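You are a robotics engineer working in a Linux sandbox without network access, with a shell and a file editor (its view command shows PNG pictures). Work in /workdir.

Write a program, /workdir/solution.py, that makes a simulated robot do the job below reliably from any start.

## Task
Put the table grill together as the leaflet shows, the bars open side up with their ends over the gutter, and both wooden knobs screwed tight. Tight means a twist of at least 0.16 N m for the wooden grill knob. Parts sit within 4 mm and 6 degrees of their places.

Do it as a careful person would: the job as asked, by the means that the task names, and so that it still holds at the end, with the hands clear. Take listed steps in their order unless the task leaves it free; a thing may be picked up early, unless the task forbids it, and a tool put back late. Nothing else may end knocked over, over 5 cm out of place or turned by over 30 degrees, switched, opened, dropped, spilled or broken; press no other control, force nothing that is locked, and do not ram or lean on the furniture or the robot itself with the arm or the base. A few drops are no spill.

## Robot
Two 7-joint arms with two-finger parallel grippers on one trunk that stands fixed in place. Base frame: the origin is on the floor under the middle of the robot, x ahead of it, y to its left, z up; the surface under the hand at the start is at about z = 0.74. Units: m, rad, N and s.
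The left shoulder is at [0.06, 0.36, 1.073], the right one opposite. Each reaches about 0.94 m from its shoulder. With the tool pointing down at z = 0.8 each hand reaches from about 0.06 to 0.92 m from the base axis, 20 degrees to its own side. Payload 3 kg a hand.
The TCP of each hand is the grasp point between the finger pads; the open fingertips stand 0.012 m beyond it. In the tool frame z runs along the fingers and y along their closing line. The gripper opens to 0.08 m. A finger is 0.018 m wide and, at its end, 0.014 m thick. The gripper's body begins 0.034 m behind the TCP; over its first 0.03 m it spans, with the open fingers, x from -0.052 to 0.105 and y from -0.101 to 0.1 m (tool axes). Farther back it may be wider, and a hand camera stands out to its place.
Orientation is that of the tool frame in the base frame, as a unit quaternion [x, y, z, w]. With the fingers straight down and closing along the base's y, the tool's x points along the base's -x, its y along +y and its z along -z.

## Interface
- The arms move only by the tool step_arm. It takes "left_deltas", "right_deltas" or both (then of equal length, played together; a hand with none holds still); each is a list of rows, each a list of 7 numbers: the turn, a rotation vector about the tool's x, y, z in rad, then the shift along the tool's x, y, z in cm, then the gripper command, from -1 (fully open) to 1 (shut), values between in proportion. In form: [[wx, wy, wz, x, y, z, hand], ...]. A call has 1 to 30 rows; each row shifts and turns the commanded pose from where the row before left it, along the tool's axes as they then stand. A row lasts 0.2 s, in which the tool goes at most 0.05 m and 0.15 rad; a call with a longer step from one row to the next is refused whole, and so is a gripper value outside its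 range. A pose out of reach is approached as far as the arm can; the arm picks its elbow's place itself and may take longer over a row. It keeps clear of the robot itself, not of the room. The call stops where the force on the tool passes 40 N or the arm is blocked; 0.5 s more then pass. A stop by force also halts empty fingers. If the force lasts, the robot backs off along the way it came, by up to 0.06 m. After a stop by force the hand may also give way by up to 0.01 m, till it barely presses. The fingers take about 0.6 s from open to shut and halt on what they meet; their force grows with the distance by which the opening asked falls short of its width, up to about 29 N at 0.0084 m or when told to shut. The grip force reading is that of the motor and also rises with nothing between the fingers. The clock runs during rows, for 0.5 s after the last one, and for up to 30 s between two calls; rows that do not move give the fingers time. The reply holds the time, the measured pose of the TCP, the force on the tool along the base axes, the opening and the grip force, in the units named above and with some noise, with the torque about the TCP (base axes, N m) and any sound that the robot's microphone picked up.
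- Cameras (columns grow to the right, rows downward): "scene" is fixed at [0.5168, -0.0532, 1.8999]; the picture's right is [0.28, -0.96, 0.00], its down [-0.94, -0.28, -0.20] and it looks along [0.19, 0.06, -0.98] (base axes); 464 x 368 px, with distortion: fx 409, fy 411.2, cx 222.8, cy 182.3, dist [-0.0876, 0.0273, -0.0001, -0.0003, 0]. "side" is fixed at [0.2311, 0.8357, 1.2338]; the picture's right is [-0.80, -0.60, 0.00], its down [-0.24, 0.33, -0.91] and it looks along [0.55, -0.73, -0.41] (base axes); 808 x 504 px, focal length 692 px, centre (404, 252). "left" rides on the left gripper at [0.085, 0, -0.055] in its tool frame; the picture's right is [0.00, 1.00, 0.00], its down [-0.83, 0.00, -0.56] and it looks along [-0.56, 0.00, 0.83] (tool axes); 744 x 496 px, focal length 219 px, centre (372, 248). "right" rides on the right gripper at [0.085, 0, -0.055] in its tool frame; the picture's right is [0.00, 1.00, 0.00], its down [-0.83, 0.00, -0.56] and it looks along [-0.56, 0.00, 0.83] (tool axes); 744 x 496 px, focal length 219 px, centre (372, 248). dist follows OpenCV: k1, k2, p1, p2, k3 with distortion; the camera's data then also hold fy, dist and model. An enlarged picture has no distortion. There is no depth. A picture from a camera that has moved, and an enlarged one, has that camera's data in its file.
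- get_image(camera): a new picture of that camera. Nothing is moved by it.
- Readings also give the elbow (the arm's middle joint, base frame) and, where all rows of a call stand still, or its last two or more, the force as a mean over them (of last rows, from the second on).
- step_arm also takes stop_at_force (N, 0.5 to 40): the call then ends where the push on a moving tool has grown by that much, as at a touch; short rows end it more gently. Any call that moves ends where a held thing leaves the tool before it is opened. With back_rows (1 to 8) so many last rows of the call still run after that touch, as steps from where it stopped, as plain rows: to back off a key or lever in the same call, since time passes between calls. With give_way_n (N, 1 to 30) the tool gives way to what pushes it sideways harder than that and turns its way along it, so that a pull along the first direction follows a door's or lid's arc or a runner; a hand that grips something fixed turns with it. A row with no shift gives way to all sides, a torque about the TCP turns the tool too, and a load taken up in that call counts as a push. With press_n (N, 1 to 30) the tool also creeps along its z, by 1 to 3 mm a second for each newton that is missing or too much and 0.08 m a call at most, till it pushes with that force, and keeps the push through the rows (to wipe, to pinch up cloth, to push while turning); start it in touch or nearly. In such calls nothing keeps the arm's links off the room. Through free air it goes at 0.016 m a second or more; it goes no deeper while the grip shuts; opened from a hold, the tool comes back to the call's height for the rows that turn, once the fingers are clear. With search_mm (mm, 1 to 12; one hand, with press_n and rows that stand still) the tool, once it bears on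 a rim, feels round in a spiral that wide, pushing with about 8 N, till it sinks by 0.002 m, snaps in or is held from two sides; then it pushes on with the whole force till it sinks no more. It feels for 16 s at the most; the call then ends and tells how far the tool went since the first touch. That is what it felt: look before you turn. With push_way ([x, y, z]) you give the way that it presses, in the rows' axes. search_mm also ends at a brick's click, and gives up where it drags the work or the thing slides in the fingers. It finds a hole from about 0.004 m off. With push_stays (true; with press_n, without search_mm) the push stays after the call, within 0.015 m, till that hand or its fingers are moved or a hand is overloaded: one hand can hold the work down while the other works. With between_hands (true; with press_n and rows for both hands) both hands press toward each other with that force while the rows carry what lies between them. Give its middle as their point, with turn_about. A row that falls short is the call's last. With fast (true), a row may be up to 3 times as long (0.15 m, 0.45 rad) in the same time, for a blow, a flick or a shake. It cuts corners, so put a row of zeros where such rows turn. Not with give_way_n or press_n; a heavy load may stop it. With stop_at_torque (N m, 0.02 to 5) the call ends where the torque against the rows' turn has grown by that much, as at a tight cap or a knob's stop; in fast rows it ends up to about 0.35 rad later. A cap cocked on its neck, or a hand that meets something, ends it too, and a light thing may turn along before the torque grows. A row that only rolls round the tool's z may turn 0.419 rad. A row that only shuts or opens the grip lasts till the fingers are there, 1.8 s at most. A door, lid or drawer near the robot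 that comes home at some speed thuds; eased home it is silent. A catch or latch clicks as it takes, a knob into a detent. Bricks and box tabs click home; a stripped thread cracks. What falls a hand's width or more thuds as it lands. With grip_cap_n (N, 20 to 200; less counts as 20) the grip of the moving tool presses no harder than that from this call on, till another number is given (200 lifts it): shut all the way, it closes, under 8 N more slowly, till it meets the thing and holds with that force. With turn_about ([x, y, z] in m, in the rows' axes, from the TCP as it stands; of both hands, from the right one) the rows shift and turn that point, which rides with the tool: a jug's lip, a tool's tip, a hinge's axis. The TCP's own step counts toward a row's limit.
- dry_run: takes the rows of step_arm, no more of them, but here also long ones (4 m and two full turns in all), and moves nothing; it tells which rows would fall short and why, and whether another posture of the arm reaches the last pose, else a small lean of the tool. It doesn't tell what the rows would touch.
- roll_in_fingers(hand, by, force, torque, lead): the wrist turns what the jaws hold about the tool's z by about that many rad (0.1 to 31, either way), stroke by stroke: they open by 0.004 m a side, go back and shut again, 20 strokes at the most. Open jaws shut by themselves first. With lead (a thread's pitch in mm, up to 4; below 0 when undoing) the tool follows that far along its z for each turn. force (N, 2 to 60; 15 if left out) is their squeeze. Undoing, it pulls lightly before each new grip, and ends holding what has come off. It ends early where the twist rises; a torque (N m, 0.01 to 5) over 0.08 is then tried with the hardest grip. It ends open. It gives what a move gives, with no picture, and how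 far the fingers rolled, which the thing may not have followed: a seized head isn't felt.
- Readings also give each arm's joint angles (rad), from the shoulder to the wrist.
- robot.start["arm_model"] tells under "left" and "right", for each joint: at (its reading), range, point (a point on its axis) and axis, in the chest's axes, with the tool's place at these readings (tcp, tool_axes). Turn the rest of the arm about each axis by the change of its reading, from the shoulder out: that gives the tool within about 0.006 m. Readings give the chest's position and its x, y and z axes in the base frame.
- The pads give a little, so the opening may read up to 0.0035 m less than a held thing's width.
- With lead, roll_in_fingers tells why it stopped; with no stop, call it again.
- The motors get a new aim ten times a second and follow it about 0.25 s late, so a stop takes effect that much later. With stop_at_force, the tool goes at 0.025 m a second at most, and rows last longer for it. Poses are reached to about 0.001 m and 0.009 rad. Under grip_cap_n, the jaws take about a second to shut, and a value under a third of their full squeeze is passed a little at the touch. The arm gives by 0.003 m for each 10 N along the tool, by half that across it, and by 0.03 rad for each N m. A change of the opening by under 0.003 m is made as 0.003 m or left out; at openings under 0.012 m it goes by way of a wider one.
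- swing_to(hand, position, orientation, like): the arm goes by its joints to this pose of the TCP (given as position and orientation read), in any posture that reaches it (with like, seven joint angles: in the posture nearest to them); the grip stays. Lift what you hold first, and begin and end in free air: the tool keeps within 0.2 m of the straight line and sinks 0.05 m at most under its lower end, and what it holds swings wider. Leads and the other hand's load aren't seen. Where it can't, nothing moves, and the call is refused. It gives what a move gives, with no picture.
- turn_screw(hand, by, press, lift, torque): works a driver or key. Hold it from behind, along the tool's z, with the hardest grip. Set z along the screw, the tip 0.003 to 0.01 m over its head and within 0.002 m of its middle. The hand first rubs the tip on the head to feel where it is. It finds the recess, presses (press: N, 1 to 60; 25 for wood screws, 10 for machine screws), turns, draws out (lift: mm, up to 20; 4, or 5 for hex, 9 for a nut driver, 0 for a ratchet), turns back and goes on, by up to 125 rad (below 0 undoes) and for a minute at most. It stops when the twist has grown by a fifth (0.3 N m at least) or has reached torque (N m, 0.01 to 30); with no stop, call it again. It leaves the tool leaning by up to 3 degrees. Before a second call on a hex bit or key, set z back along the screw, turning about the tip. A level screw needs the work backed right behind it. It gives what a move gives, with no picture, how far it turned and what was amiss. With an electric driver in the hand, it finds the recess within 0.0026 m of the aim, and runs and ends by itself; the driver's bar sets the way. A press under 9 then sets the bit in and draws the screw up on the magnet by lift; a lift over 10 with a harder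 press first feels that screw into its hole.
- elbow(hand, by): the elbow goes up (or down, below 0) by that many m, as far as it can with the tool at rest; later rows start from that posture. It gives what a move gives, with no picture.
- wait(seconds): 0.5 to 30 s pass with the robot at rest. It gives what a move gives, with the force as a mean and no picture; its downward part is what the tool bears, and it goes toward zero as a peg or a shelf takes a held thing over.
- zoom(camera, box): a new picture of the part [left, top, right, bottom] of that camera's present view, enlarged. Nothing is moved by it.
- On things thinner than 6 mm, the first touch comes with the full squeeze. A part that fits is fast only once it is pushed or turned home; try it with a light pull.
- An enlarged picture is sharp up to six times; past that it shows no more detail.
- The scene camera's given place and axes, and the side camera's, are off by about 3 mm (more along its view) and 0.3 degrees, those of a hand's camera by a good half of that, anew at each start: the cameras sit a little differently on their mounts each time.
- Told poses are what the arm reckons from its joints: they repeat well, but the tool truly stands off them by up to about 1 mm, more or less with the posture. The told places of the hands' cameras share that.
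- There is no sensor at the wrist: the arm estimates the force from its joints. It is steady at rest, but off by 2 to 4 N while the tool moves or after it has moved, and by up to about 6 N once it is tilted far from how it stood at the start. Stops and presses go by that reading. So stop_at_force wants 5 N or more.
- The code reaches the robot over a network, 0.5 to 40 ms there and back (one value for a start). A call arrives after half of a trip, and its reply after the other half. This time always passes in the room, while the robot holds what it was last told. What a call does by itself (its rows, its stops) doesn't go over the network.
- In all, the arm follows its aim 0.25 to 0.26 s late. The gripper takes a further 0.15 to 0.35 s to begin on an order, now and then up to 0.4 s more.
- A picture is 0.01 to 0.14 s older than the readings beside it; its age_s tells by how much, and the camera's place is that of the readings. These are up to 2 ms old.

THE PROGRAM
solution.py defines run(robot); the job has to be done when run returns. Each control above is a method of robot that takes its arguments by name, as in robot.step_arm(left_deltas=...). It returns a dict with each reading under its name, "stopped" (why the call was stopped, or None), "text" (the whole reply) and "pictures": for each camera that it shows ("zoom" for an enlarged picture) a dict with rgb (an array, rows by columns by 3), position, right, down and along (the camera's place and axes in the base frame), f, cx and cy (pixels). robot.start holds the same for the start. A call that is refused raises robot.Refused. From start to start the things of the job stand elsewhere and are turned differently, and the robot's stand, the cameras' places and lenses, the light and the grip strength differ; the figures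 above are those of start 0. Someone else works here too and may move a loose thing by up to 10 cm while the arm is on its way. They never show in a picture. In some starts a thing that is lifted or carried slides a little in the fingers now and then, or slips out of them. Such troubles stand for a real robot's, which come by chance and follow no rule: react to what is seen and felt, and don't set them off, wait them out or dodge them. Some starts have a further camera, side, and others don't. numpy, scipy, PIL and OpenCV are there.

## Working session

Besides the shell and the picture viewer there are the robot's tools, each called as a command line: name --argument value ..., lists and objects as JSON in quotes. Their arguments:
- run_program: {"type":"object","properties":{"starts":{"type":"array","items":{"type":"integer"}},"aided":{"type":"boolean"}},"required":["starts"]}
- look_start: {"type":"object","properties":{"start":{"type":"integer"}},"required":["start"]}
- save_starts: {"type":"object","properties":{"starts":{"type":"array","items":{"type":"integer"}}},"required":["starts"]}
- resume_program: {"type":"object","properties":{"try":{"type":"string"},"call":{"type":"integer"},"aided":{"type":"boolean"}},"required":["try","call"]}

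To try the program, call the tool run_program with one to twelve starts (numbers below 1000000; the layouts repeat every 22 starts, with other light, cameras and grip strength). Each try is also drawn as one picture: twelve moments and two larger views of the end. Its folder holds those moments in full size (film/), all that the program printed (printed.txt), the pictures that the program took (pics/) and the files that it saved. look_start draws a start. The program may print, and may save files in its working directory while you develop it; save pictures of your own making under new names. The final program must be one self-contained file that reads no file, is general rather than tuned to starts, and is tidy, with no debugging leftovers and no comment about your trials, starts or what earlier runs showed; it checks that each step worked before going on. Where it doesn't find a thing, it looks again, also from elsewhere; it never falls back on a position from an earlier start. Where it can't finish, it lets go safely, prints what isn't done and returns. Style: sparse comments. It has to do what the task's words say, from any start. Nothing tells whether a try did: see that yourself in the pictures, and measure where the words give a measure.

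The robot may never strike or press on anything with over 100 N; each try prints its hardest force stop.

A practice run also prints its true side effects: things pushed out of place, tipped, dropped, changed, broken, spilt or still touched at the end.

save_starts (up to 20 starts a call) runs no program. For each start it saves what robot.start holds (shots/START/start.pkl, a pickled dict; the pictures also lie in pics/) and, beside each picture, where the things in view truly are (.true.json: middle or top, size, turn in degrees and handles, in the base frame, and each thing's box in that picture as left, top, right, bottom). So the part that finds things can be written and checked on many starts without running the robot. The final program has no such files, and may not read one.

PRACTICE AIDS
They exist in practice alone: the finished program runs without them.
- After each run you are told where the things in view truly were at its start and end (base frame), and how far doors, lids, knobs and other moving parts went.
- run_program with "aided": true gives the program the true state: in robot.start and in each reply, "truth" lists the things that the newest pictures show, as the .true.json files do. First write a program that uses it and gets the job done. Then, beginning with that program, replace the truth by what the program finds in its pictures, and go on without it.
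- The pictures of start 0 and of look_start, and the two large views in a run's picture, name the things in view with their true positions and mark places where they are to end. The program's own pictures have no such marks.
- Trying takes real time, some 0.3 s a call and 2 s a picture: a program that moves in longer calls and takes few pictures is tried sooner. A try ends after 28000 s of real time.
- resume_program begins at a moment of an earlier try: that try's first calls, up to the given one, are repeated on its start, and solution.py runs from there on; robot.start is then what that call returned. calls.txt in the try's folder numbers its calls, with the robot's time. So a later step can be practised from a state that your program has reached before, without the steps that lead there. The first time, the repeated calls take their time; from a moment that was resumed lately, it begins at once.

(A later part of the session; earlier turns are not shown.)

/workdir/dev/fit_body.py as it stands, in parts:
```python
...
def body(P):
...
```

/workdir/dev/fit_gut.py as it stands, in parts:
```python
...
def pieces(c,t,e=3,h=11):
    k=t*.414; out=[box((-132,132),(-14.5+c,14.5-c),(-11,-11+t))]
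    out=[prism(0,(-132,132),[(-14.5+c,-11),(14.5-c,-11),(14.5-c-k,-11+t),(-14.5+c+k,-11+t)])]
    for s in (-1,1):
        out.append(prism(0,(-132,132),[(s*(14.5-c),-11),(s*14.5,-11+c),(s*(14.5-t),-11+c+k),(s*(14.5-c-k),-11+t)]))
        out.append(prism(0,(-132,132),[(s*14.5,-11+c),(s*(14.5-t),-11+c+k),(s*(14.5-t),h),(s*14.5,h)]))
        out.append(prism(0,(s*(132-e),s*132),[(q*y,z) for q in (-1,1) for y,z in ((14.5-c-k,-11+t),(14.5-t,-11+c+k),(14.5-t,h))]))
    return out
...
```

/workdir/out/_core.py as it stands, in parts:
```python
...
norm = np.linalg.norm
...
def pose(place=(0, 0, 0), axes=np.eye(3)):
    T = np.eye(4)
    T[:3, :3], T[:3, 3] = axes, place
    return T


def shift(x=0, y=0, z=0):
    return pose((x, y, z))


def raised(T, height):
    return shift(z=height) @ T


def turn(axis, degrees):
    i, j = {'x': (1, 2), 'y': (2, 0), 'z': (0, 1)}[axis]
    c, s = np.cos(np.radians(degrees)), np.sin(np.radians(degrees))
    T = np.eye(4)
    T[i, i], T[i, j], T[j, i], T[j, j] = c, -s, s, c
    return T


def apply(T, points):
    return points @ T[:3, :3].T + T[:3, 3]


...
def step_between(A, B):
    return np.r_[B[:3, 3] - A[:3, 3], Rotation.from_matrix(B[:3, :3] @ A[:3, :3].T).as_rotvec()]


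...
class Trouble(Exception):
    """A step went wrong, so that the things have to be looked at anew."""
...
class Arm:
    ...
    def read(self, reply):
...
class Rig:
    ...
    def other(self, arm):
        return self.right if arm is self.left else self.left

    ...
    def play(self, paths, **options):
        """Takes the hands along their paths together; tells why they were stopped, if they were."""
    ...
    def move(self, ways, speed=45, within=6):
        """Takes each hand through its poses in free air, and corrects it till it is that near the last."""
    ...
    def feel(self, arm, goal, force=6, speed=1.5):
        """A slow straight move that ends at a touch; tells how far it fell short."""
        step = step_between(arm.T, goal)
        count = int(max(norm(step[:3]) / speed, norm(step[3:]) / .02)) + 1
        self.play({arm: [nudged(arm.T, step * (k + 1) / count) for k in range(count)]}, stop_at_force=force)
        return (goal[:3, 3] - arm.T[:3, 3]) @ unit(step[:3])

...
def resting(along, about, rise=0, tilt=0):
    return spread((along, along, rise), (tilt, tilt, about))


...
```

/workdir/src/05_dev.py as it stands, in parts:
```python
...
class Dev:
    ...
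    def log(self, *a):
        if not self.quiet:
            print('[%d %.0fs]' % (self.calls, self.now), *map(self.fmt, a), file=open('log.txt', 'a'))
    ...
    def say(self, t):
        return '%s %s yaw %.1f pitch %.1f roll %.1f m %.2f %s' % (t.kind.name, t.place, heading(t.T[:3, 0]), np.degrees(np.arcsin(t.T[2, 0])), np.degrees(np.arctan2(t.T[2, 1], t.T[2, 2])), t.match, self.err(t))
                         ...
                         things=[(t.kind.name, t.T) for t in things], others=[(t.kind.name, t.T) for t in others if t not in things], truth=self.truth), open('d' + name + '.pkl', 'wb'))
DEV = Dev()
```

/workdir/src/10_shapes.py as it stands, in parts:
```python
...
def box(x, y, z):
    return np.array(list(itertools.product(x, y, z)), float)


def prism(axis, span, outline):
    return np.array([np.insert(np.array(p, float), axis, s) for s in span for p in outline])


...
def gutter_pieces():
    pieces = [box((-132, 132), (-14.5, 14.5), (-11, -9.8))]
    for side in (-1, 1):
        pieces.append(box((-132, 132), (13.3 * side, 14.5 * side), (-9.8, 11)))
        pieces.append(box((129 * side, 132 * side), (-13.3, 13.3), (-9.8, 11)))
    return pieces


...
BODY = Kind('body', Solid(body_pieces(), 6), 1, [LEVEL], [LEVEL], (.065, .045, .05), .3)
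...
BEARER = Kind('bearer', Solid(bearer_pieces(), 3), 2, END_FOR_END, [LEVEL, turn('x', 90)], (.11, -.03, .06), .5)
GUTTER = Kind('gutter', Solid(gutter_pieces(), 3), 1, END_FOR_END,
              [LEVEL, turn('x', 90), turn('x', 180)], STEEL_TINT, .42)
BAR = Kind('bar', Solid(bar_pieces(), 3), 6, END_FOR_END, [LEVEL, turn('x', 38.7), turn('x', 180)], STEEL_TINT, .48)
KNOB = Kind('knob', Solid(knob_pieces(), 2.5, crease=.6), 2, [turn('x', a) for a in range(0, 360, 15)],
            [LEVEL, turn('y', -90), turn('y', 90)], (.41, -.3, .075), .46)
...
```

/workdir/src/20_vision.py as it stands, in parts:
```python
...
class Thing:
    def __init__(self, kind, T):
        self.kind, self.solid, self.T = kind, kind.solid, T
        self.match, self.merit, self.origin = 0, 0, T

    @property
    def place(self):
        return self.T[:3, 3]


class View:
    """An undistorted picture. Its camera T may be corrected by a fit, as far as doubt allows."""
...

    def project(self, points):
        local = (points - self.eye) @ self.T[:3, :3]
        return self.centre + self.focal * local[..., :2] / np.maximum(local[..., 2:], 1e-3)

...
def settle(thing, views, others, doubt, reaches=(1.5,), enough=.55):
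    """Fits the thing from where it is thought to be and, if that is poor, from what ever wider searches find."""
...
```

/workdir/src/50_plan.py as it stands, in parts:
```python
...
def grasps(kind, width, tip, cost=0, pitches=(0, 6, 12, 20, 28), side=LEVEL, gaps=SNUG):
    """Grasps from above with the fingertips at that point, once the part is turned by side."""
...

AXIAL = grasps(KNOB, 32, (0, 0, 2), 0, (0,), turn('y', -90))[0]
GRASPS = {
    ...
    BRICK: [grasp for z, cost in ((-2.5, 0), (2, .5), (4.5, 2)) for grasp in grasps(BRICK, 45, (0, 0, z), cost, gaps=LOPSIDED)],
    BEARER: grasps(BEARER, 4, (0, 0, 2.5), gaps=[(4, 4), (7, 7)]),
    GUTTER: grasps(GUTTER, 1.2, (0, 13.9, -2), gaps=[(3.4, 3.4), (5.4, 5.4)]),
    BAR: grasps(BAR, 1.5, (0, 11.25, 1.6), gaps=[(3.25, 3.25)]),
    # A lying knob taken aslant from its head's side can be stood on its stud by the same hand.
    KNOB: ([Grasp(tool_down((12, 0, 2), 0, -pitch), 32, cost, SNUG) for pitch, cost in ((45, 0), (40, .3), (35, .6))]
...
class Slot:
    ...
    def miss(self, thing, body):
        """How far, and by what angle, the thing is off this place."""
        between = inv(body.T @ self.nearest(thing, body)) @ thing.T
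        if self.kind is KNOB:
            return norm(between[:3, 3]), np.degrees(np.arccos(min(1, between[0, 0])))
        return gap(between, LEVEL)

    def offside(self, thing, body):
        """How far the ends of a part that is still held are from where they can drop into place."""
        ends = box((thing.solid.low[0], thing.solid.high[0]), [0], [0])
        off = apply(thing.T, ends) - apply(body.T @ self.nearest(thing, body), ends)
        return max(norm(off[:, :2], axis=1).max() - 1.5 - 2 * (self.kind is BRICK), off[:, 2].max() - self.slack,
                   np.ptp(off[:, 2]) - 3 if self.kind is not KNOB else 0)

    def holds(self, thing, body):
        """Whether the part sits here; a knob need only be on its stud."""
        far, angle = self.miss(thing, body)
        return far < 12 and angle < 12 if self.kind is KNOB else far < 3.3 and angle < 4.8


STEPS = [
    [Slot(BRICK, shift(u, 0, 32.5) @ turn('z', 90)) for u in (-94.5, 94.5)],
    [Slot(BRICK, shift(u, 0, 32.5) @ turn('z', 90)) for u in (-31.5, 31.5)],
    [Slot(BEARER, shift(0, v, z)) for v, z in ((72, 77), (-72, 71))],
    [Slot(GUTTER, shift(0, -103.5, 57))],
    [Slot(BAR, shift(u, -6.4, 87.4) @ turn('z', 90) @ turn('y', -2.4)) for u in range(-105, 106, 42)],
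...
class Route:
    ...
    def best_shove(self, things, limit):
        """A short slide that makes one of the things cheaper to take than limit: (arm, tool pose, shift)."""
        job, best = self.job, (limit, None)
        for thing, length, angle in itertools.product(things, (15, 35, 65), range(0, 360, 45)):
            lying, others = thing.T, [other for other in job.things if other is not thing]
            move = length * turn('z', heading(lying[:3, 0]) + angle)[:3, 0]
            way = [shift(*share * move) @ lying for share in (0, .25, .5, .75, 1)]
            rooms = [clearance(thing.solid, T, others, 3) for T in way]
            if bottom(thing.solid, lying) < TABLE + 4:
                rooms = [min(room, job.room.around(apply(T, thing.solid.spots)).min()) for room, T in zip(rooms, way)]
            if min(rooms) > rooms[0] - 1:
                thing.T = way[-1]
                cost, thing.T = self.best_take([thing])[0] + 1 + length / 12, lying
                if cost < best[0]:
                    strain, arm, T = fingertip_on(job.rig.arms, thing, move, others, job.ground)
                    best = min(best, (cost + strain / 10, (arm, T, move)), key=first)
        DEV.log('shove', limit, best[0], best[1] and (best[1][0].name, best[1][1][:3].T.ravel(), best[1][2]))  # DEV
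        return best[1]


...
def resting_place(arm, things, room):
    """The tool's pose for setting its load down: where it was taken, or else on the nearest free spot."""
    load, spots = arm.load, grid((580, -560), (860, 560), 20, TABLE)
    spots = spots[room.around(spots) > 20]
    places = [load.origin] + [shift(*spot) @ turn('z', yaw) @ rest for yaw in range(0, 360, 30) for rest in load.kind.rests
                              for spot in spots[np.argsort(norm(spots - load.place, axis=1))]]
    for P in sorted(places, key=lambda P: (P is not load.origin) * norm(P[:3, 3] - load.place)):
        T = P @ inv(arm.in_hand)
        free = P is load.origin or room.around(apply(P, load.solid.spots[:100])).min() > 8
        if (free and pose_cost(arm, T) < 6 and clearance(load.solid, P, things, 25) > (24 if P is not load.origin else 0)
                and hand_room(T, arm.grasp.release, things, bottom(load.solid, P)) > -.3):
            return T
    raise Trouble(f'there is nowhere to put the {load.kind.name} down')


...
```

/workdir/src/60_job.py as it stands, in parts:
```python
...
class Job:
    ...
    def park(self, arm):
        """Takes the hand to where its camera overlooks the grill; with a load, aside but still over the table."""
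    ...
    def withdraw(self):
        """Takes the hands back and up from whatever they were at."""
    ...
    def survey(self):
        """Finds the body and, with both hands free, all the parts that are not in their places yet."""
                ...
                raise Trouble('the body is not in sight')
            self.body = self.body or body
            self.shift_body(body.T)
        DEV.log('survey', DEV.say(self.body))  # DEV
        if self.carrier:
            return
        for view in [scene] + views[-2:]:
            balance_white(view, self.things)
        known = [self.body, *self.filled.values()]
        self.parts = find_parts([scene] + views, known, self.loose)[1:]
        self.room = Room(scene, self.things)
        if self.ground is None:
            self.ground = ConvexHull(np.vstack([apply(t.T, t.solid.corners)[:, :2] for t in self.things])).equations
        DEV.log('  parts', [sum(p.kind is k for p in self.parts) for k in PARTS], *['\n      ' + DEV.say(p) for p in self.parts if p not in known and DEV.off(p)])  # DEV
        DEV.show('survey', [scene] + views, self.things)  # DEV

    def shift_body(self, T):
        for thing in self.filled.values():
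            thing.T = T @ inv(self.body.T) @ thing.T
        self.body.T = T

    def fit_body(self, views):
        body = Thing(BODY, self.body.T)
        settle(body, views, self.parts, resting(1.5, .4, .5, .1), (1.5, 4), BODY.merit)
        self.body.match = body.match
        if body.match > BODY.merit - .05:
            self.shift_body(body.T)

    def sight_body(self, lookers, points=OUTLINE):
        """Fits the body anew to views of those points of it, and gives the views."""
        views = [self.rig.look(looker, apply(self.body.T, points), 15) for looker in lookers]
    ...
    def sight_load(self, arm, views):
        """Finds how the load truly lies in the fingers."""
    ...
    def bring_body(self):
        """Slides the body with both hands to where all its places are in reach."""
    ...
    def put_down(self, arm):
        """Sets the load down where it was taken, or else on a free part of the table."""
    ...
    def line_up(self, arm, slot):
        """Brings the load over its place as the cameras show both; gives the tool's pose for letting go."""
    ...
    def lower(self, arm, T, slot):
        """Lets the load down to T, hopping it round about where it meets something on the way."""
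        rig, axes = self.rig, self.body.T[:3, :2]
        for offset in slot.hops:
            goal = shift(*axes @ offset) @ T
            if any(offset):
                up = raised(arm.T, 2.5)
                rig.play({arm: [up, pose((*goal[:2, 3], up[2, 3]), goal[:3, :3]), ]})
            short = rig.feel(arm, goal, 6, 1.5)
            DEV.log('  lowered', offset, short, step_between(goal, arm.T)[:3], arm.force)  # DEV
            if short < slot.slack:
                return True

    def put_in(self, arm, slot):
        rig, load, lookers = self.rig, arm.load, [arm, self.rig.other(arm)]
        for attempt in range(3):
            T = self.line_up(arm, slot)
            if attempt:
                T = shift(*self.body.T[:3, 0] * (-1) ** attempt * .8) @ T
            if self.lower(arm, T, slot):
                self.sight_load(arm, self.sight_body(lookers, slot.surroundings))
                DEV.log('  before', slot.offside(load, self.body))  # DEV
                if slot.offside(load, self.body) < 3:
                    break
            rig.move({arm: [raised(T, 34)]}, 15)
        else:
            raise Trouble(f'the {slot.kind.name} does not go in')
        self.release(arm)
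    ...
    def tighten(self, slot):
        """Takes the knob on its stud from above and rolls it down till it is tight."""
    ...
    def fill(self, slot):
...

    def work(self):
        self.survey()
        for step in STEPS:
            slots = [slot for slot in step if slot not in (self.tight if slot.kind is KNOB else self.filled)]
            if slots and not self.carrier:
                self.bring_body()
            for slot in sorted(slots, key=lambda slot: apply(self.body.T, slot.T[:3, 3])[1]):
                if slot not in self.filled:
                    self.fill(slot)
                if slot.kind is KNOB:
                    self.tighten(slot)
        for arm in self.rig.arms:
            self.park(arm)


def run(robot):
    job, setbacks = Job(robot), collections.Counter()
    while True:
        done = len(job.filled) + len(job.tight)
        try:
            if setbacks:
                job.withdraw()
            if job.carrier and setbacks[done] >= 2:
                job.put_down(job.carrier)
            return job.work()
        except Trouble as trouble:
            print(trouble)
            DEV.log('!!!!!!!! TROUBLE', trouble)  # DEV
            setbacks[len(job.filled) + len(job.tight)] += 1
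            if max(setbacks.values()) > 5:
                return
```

View /workdir/dev/m.jpg

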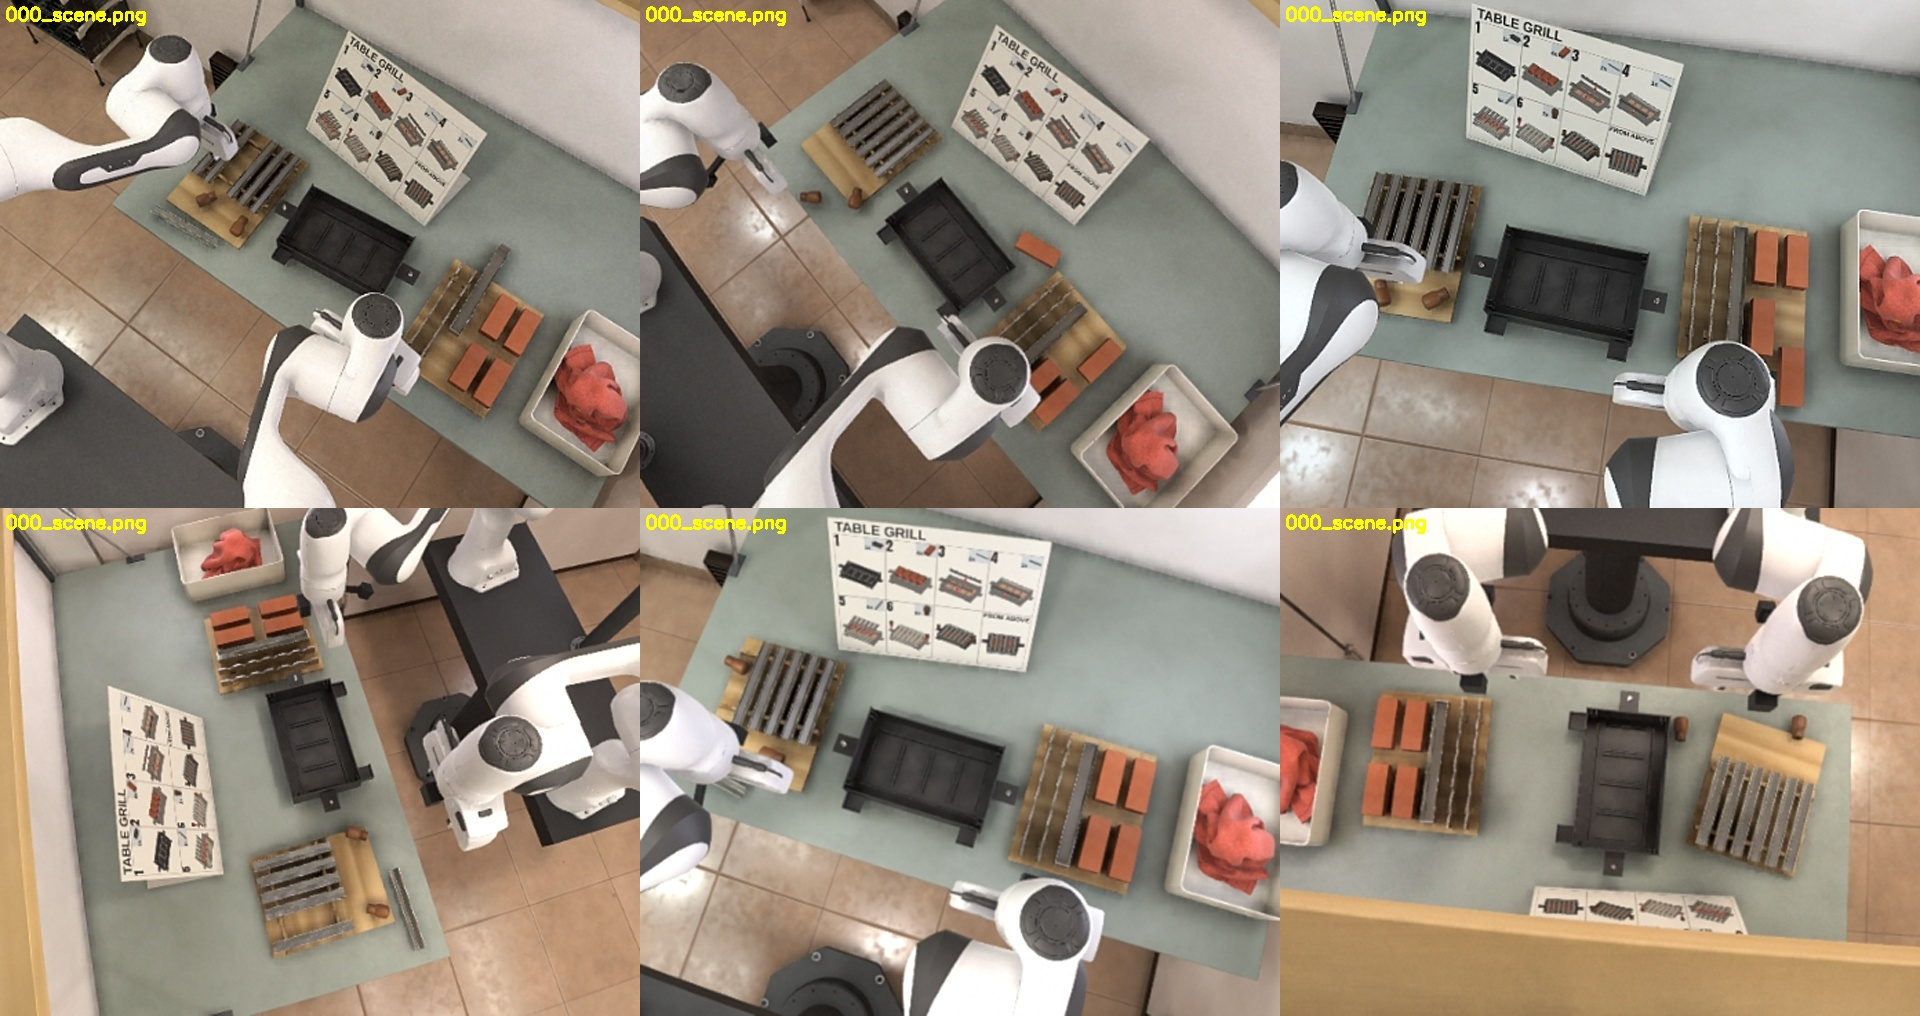

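```bash
cd /workdir && python3 - <<'E'
import re
def sub(f,a,b):
    s=open(f).read(); assert s.count(a)==1,(f,a,s.count(a)); open(f,'w').write(s.replace(a,b))
sub('src/10_shapes.py','''    pieces = [box((-132, 132), (-14.5, 14.5), (-11, -9.8))]
    for side in (-1, 1):
        pieces.append(box((-132, 132), (13.3 * side, 14.5 * side), (-9.8, 11)))
        pieces.append(box((129 * side, 132 * side), (-13.3, 13.3), (-9.8, 11)))
    return pieces
''','''    outer, inner = ([(-y, z) for y, z in half[::-1]] + half
                    for half in ([(12.5, -11), (14.5, -9), (14.5, 11)], [(12.1, -10), (13.5, -8.6), (13.5, 11)]))
    return ([prism(0, (-132, 132), outer[k:k + 2] + inner[k:k + 2]) for k in range(5)]
            + [prism(0, (129 * side, 132 * side), inner) for side in (-1, 1)])
''')
sub('src/50_plan.py','''    BEARER: grasps(BEARER, 4, (0, 0, 2.5), gaps=[(4, 4), (7, 7)]),
    GUTTER: grasps(GUTTER, 1.2, (0, 13.9, -2), gaps=[(3.4, 3.4), (5.4, 5.4)]),
    BAR: grasps(BAR, 1.5, (0, 11.25, 1.6), gaps=[(3.25, 3.25)]),
''','''    BEARER: pinches(BEARER, 4, 0, 2.5, (12, 18)),
    GUTTER: pinches(GUTTER, 2.4, 13.5, -2, (8, 12)),
    BAR: pinches(BAR, 2, 10.9, 1.6, (8,)),
''')
sub('src/50_plan.py','''AXIAL = grasps(''','''def pinches(kind, width, y, z, openings):
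    """Grasps on an upright sheet of a long part: at its middle or, at need, off it."""
    gaps = [((opening - width) / 2,) * 2 for opening in openings]
    return grasps(kind, width, (0, y, z), gaps=gaps) + [
        grasp for x in (-42, 42) for grasp in grasps(kind, width, (x, y, z), 4, (0, 15), gaps=gaps)]


AXIAL = grasps(''')
sub('src/50_plan.py','''        job, best = self.job, (limit, None)
        for thing, length, angle in itertools.product(things, (15, 35, 65), range(0, 360, 45)):''','''        job, best = self.job, (limit, None)
        for thing, length, angle in itertools.product(things * (self.kind is not BEARER), (15, 35, 65), range(0, 360, 45)):''')
sub('src/50_plan.py','''    places = [load.origin] + [shift(*spot) @ turn('z', yaw) @ rest for yaw in range(0, 360, 30) for rest in load.kind.rests
                              for spot in spots[np.argsort(norm(spots - load.place, axis=1))]]
    for P in sorted(places, key=lambda P: (P is not load.origin) * norm(P[:3, 3] - load.place)):
''','''    spots = spots[np.argsort(norm(spots - load.place, axis=1))]
    places = (shift(*spot) @ turn('z', yaw) @ rest for rest in load.kind.rests for spot in spots for yaw in range(0, 360, 30))
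    for P in itertools.chain([load.origin], places):
''')
J='src/60_job.py'
sub(J,'''    @property
    def carrier(self):''','''    @property
    def undone(self):
        return [slot for step in STEPS for slot in step if slot not in (self.tight if slot.kind is KNOB else self.filled)]

    @property
    def carrier(self):''')
sub(J,'''        known = [self.body, *self.filled.values()]
''','''        self.review([scene] + views)
        known = [self.body, *self.filled.values()]
''')
sub(J,'''    def shift_body(self, T):''','''    def review(self, views):
        """Strikes off the places that their parts have left."""
        for slot, part in list(self.filled.items()):
            was, merit = part.T, part.kind.merit
            settle(part, views[:1] + views[-2:], self.things, resting(1.5, 1, 1.5, 1.5), (1.5, 4), merit - .15)
            DEV.log('  review', DEV.say(part), slot.miss(part, self.body))  # DEV
            if part.match < merit - .33 or part.match > merit - .12 and not slot.holds(part, self.body):
                print(f'a {part.kind.name} has left its place')
                DEV.log('!!!!!!!! TROUBLE review', DEV.say(part))  # DEV
                del self.filled[slot]
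                self.tight.discard(slot)
            else:
                part.T = was

    def shift_body(self, T):''')
sub(J,'''        if body.match > BODY.merit - .05:
            self.shift_body(body.T)
''','''        if body.match > BODY.merit - .05:
            self.shift_body(body.T)
            for view in views:
                view.anchor()
''')
sub('src/20_vision.py','''    def project(self, points):''','''    def anchor(self):
        """Keeps the camera near where a fit has put it."""
        self.doubt, self.correction = self.doubt * .3, np.zeros(6)

    def project(self, points):''')
sub(J,'''        """Lets the load down to T, hopping it round about where it meets something on the way."""
        rig, axes = self.rig, self.body.T[:3, :2]
        for offset in slot.hops:
            goal = shift(*axes @ offset) @ T
            if any(offset):
                up = raised(arm.T, 2.5)
                rig.play({arm: [up, pose((*goal[:2, 3], up[2, 3]), goal[:3, :3]), ]})
            short = rig.feel(arm, goal, 6, 1.5)
            DEV.log('  lowered', offset, short, step_between(goal, arm.T)[:3], arm.force)  # DEV
            if short < slot.slack:
                return True

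    def put_in(self, arm, slot):
        rig, load, lookers = self.rig, arm.load, [arm, self.rig.other(arm)]
        for attempt in range(3):
            T = self.line_up(arm, slot)
            if attempt:
                T = shift(*self.body.T[:3, 0] * (-1) ** attempt * .8) @ T
            if self.lower(arm, T, slot):
                self.sight_load(arm, self.sight_body(lookers, slot.surroundings))
                DEV.log('  before', slot.offside(load, self.body))  # DEV
                if slot.offside(load, self.body) < 3:
                    break
            rig.move({arm: [raised(T, 34)]}, 15)
        else:
''','''        """Lets the load down to T, hopping it round about till it is felt and seen to be in."""
        rig, axes = self.rig, self.body.T[:3, :2]
        for offset in slot.hops:
            goal = shift(*axes @ offset) @ T
            if any(offset):
                up = raised(arm.T, 2.5)
                rig.play({arm: [up, pose((*goal[:2, 3], up[2, 3]), goal[:3, :3])]})
            short = rig.feel(arm, goal, 6, 1.5)
            DEV.log('  lowered', offset, short, step_between(goal, arm.T)[:3], arm.force)  # DEV
            if short < slot.slack:
                self.sight_load(arm, self.sight_body([arm, rig.other(arm)], slot.surroundings))
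                DEV.log('  before', slot.offside(arm.load, self.body))  # DEV
                if slot.offside(arm.load, self.body) < 3:
                    return True
                if short < 2:
                    break
        rig.move({arm: [raised(T, 34)]}, 15)

    def put_in(self, arm, slot):
        load, lookers = arm.load, [arm, self.rig.other(arm)]
        if not any(self.lower(arm, self.line_up(arm, slot), slot) for _ in range(3)):
''')
s=open(J).read(); i=s.index('    def work(self):')
s=s[:i]+'''    def work(self):
        self.survey()
        for step in STEPS:
            slots = [slot for slot in step if slot in self.undone]
            if slots and not self.carrier:
                self.bring_body()
            for slot in sorted(slots, key=lambda slot: apply(self.body.T, slot.T[:3, 3])[1]):
                if slot not in self.filled:
                    self.fill(slot)
                if slot.kind is KNOB:
                    self.tighten(slot)
        self.survey()
        if self.undone:
            raise Trouble('the grill is not complete')
        self.stand_clear()

    def stand_clear(self):
        if self.carrier:
            self.put_down(self.carrier)
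        for arm in sorted(self.rig.arms, key=lambda arm: -arm.side * arm.T[1, 3]):
            self.park(arm)

    def give_up(self):
        for _ in range(3):
            try:
                self.withdraw()
                self.stand_clear()
                break
            except Trouble as trouble:
                print(trouble)
        missing = collections.Counter(slot.kind.name for slot in self.undone)
        print('Not done:', ', '.join(f'{count} x {name}' for name, count in missing.items()) or 'the last check')


def run(robot):
    job, setbacks = Job(robot), collections.Counter()
    while max(setbacks.values(), default=0) < 7:
        try:
            if setbacks:
                job.withdraw()
            if job.carrier and setbacks[len(job.undone)] >= 2:
                job.put_down(job.carrier)
            return job.work()
        except Trouble as trouble:
            print(trouble)
            DEV.log('!!!!!!!! TROUBLE', trouble)  # DEV
            setbacks[len(job.undone)] += 1
    job.give_up()
'''
open(J,'w').write(s)
sub('src/05_dev.py','DEV = Dev()','''DEV = Dev()
import os
if os.getcwd().endswith('start1'): DEV.torques = [.35, .45, .6, .8, 1.1]''')
E
python3 dev/build.py && cd dev && python3 t_plan.py 20 2
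```

```text
20 (640,-50 ok) | r5 r6 | r12 r12 | r2 r6 | r2 | l2 l2 l2 l3 l3 l3 | l6 l11* 14s
2 (630,70 ok) | r7 r7 | r11 r12 | r1 r2 | r2 | l2 l2 l2 l2 l3 l4 | l11* l4 13s
```

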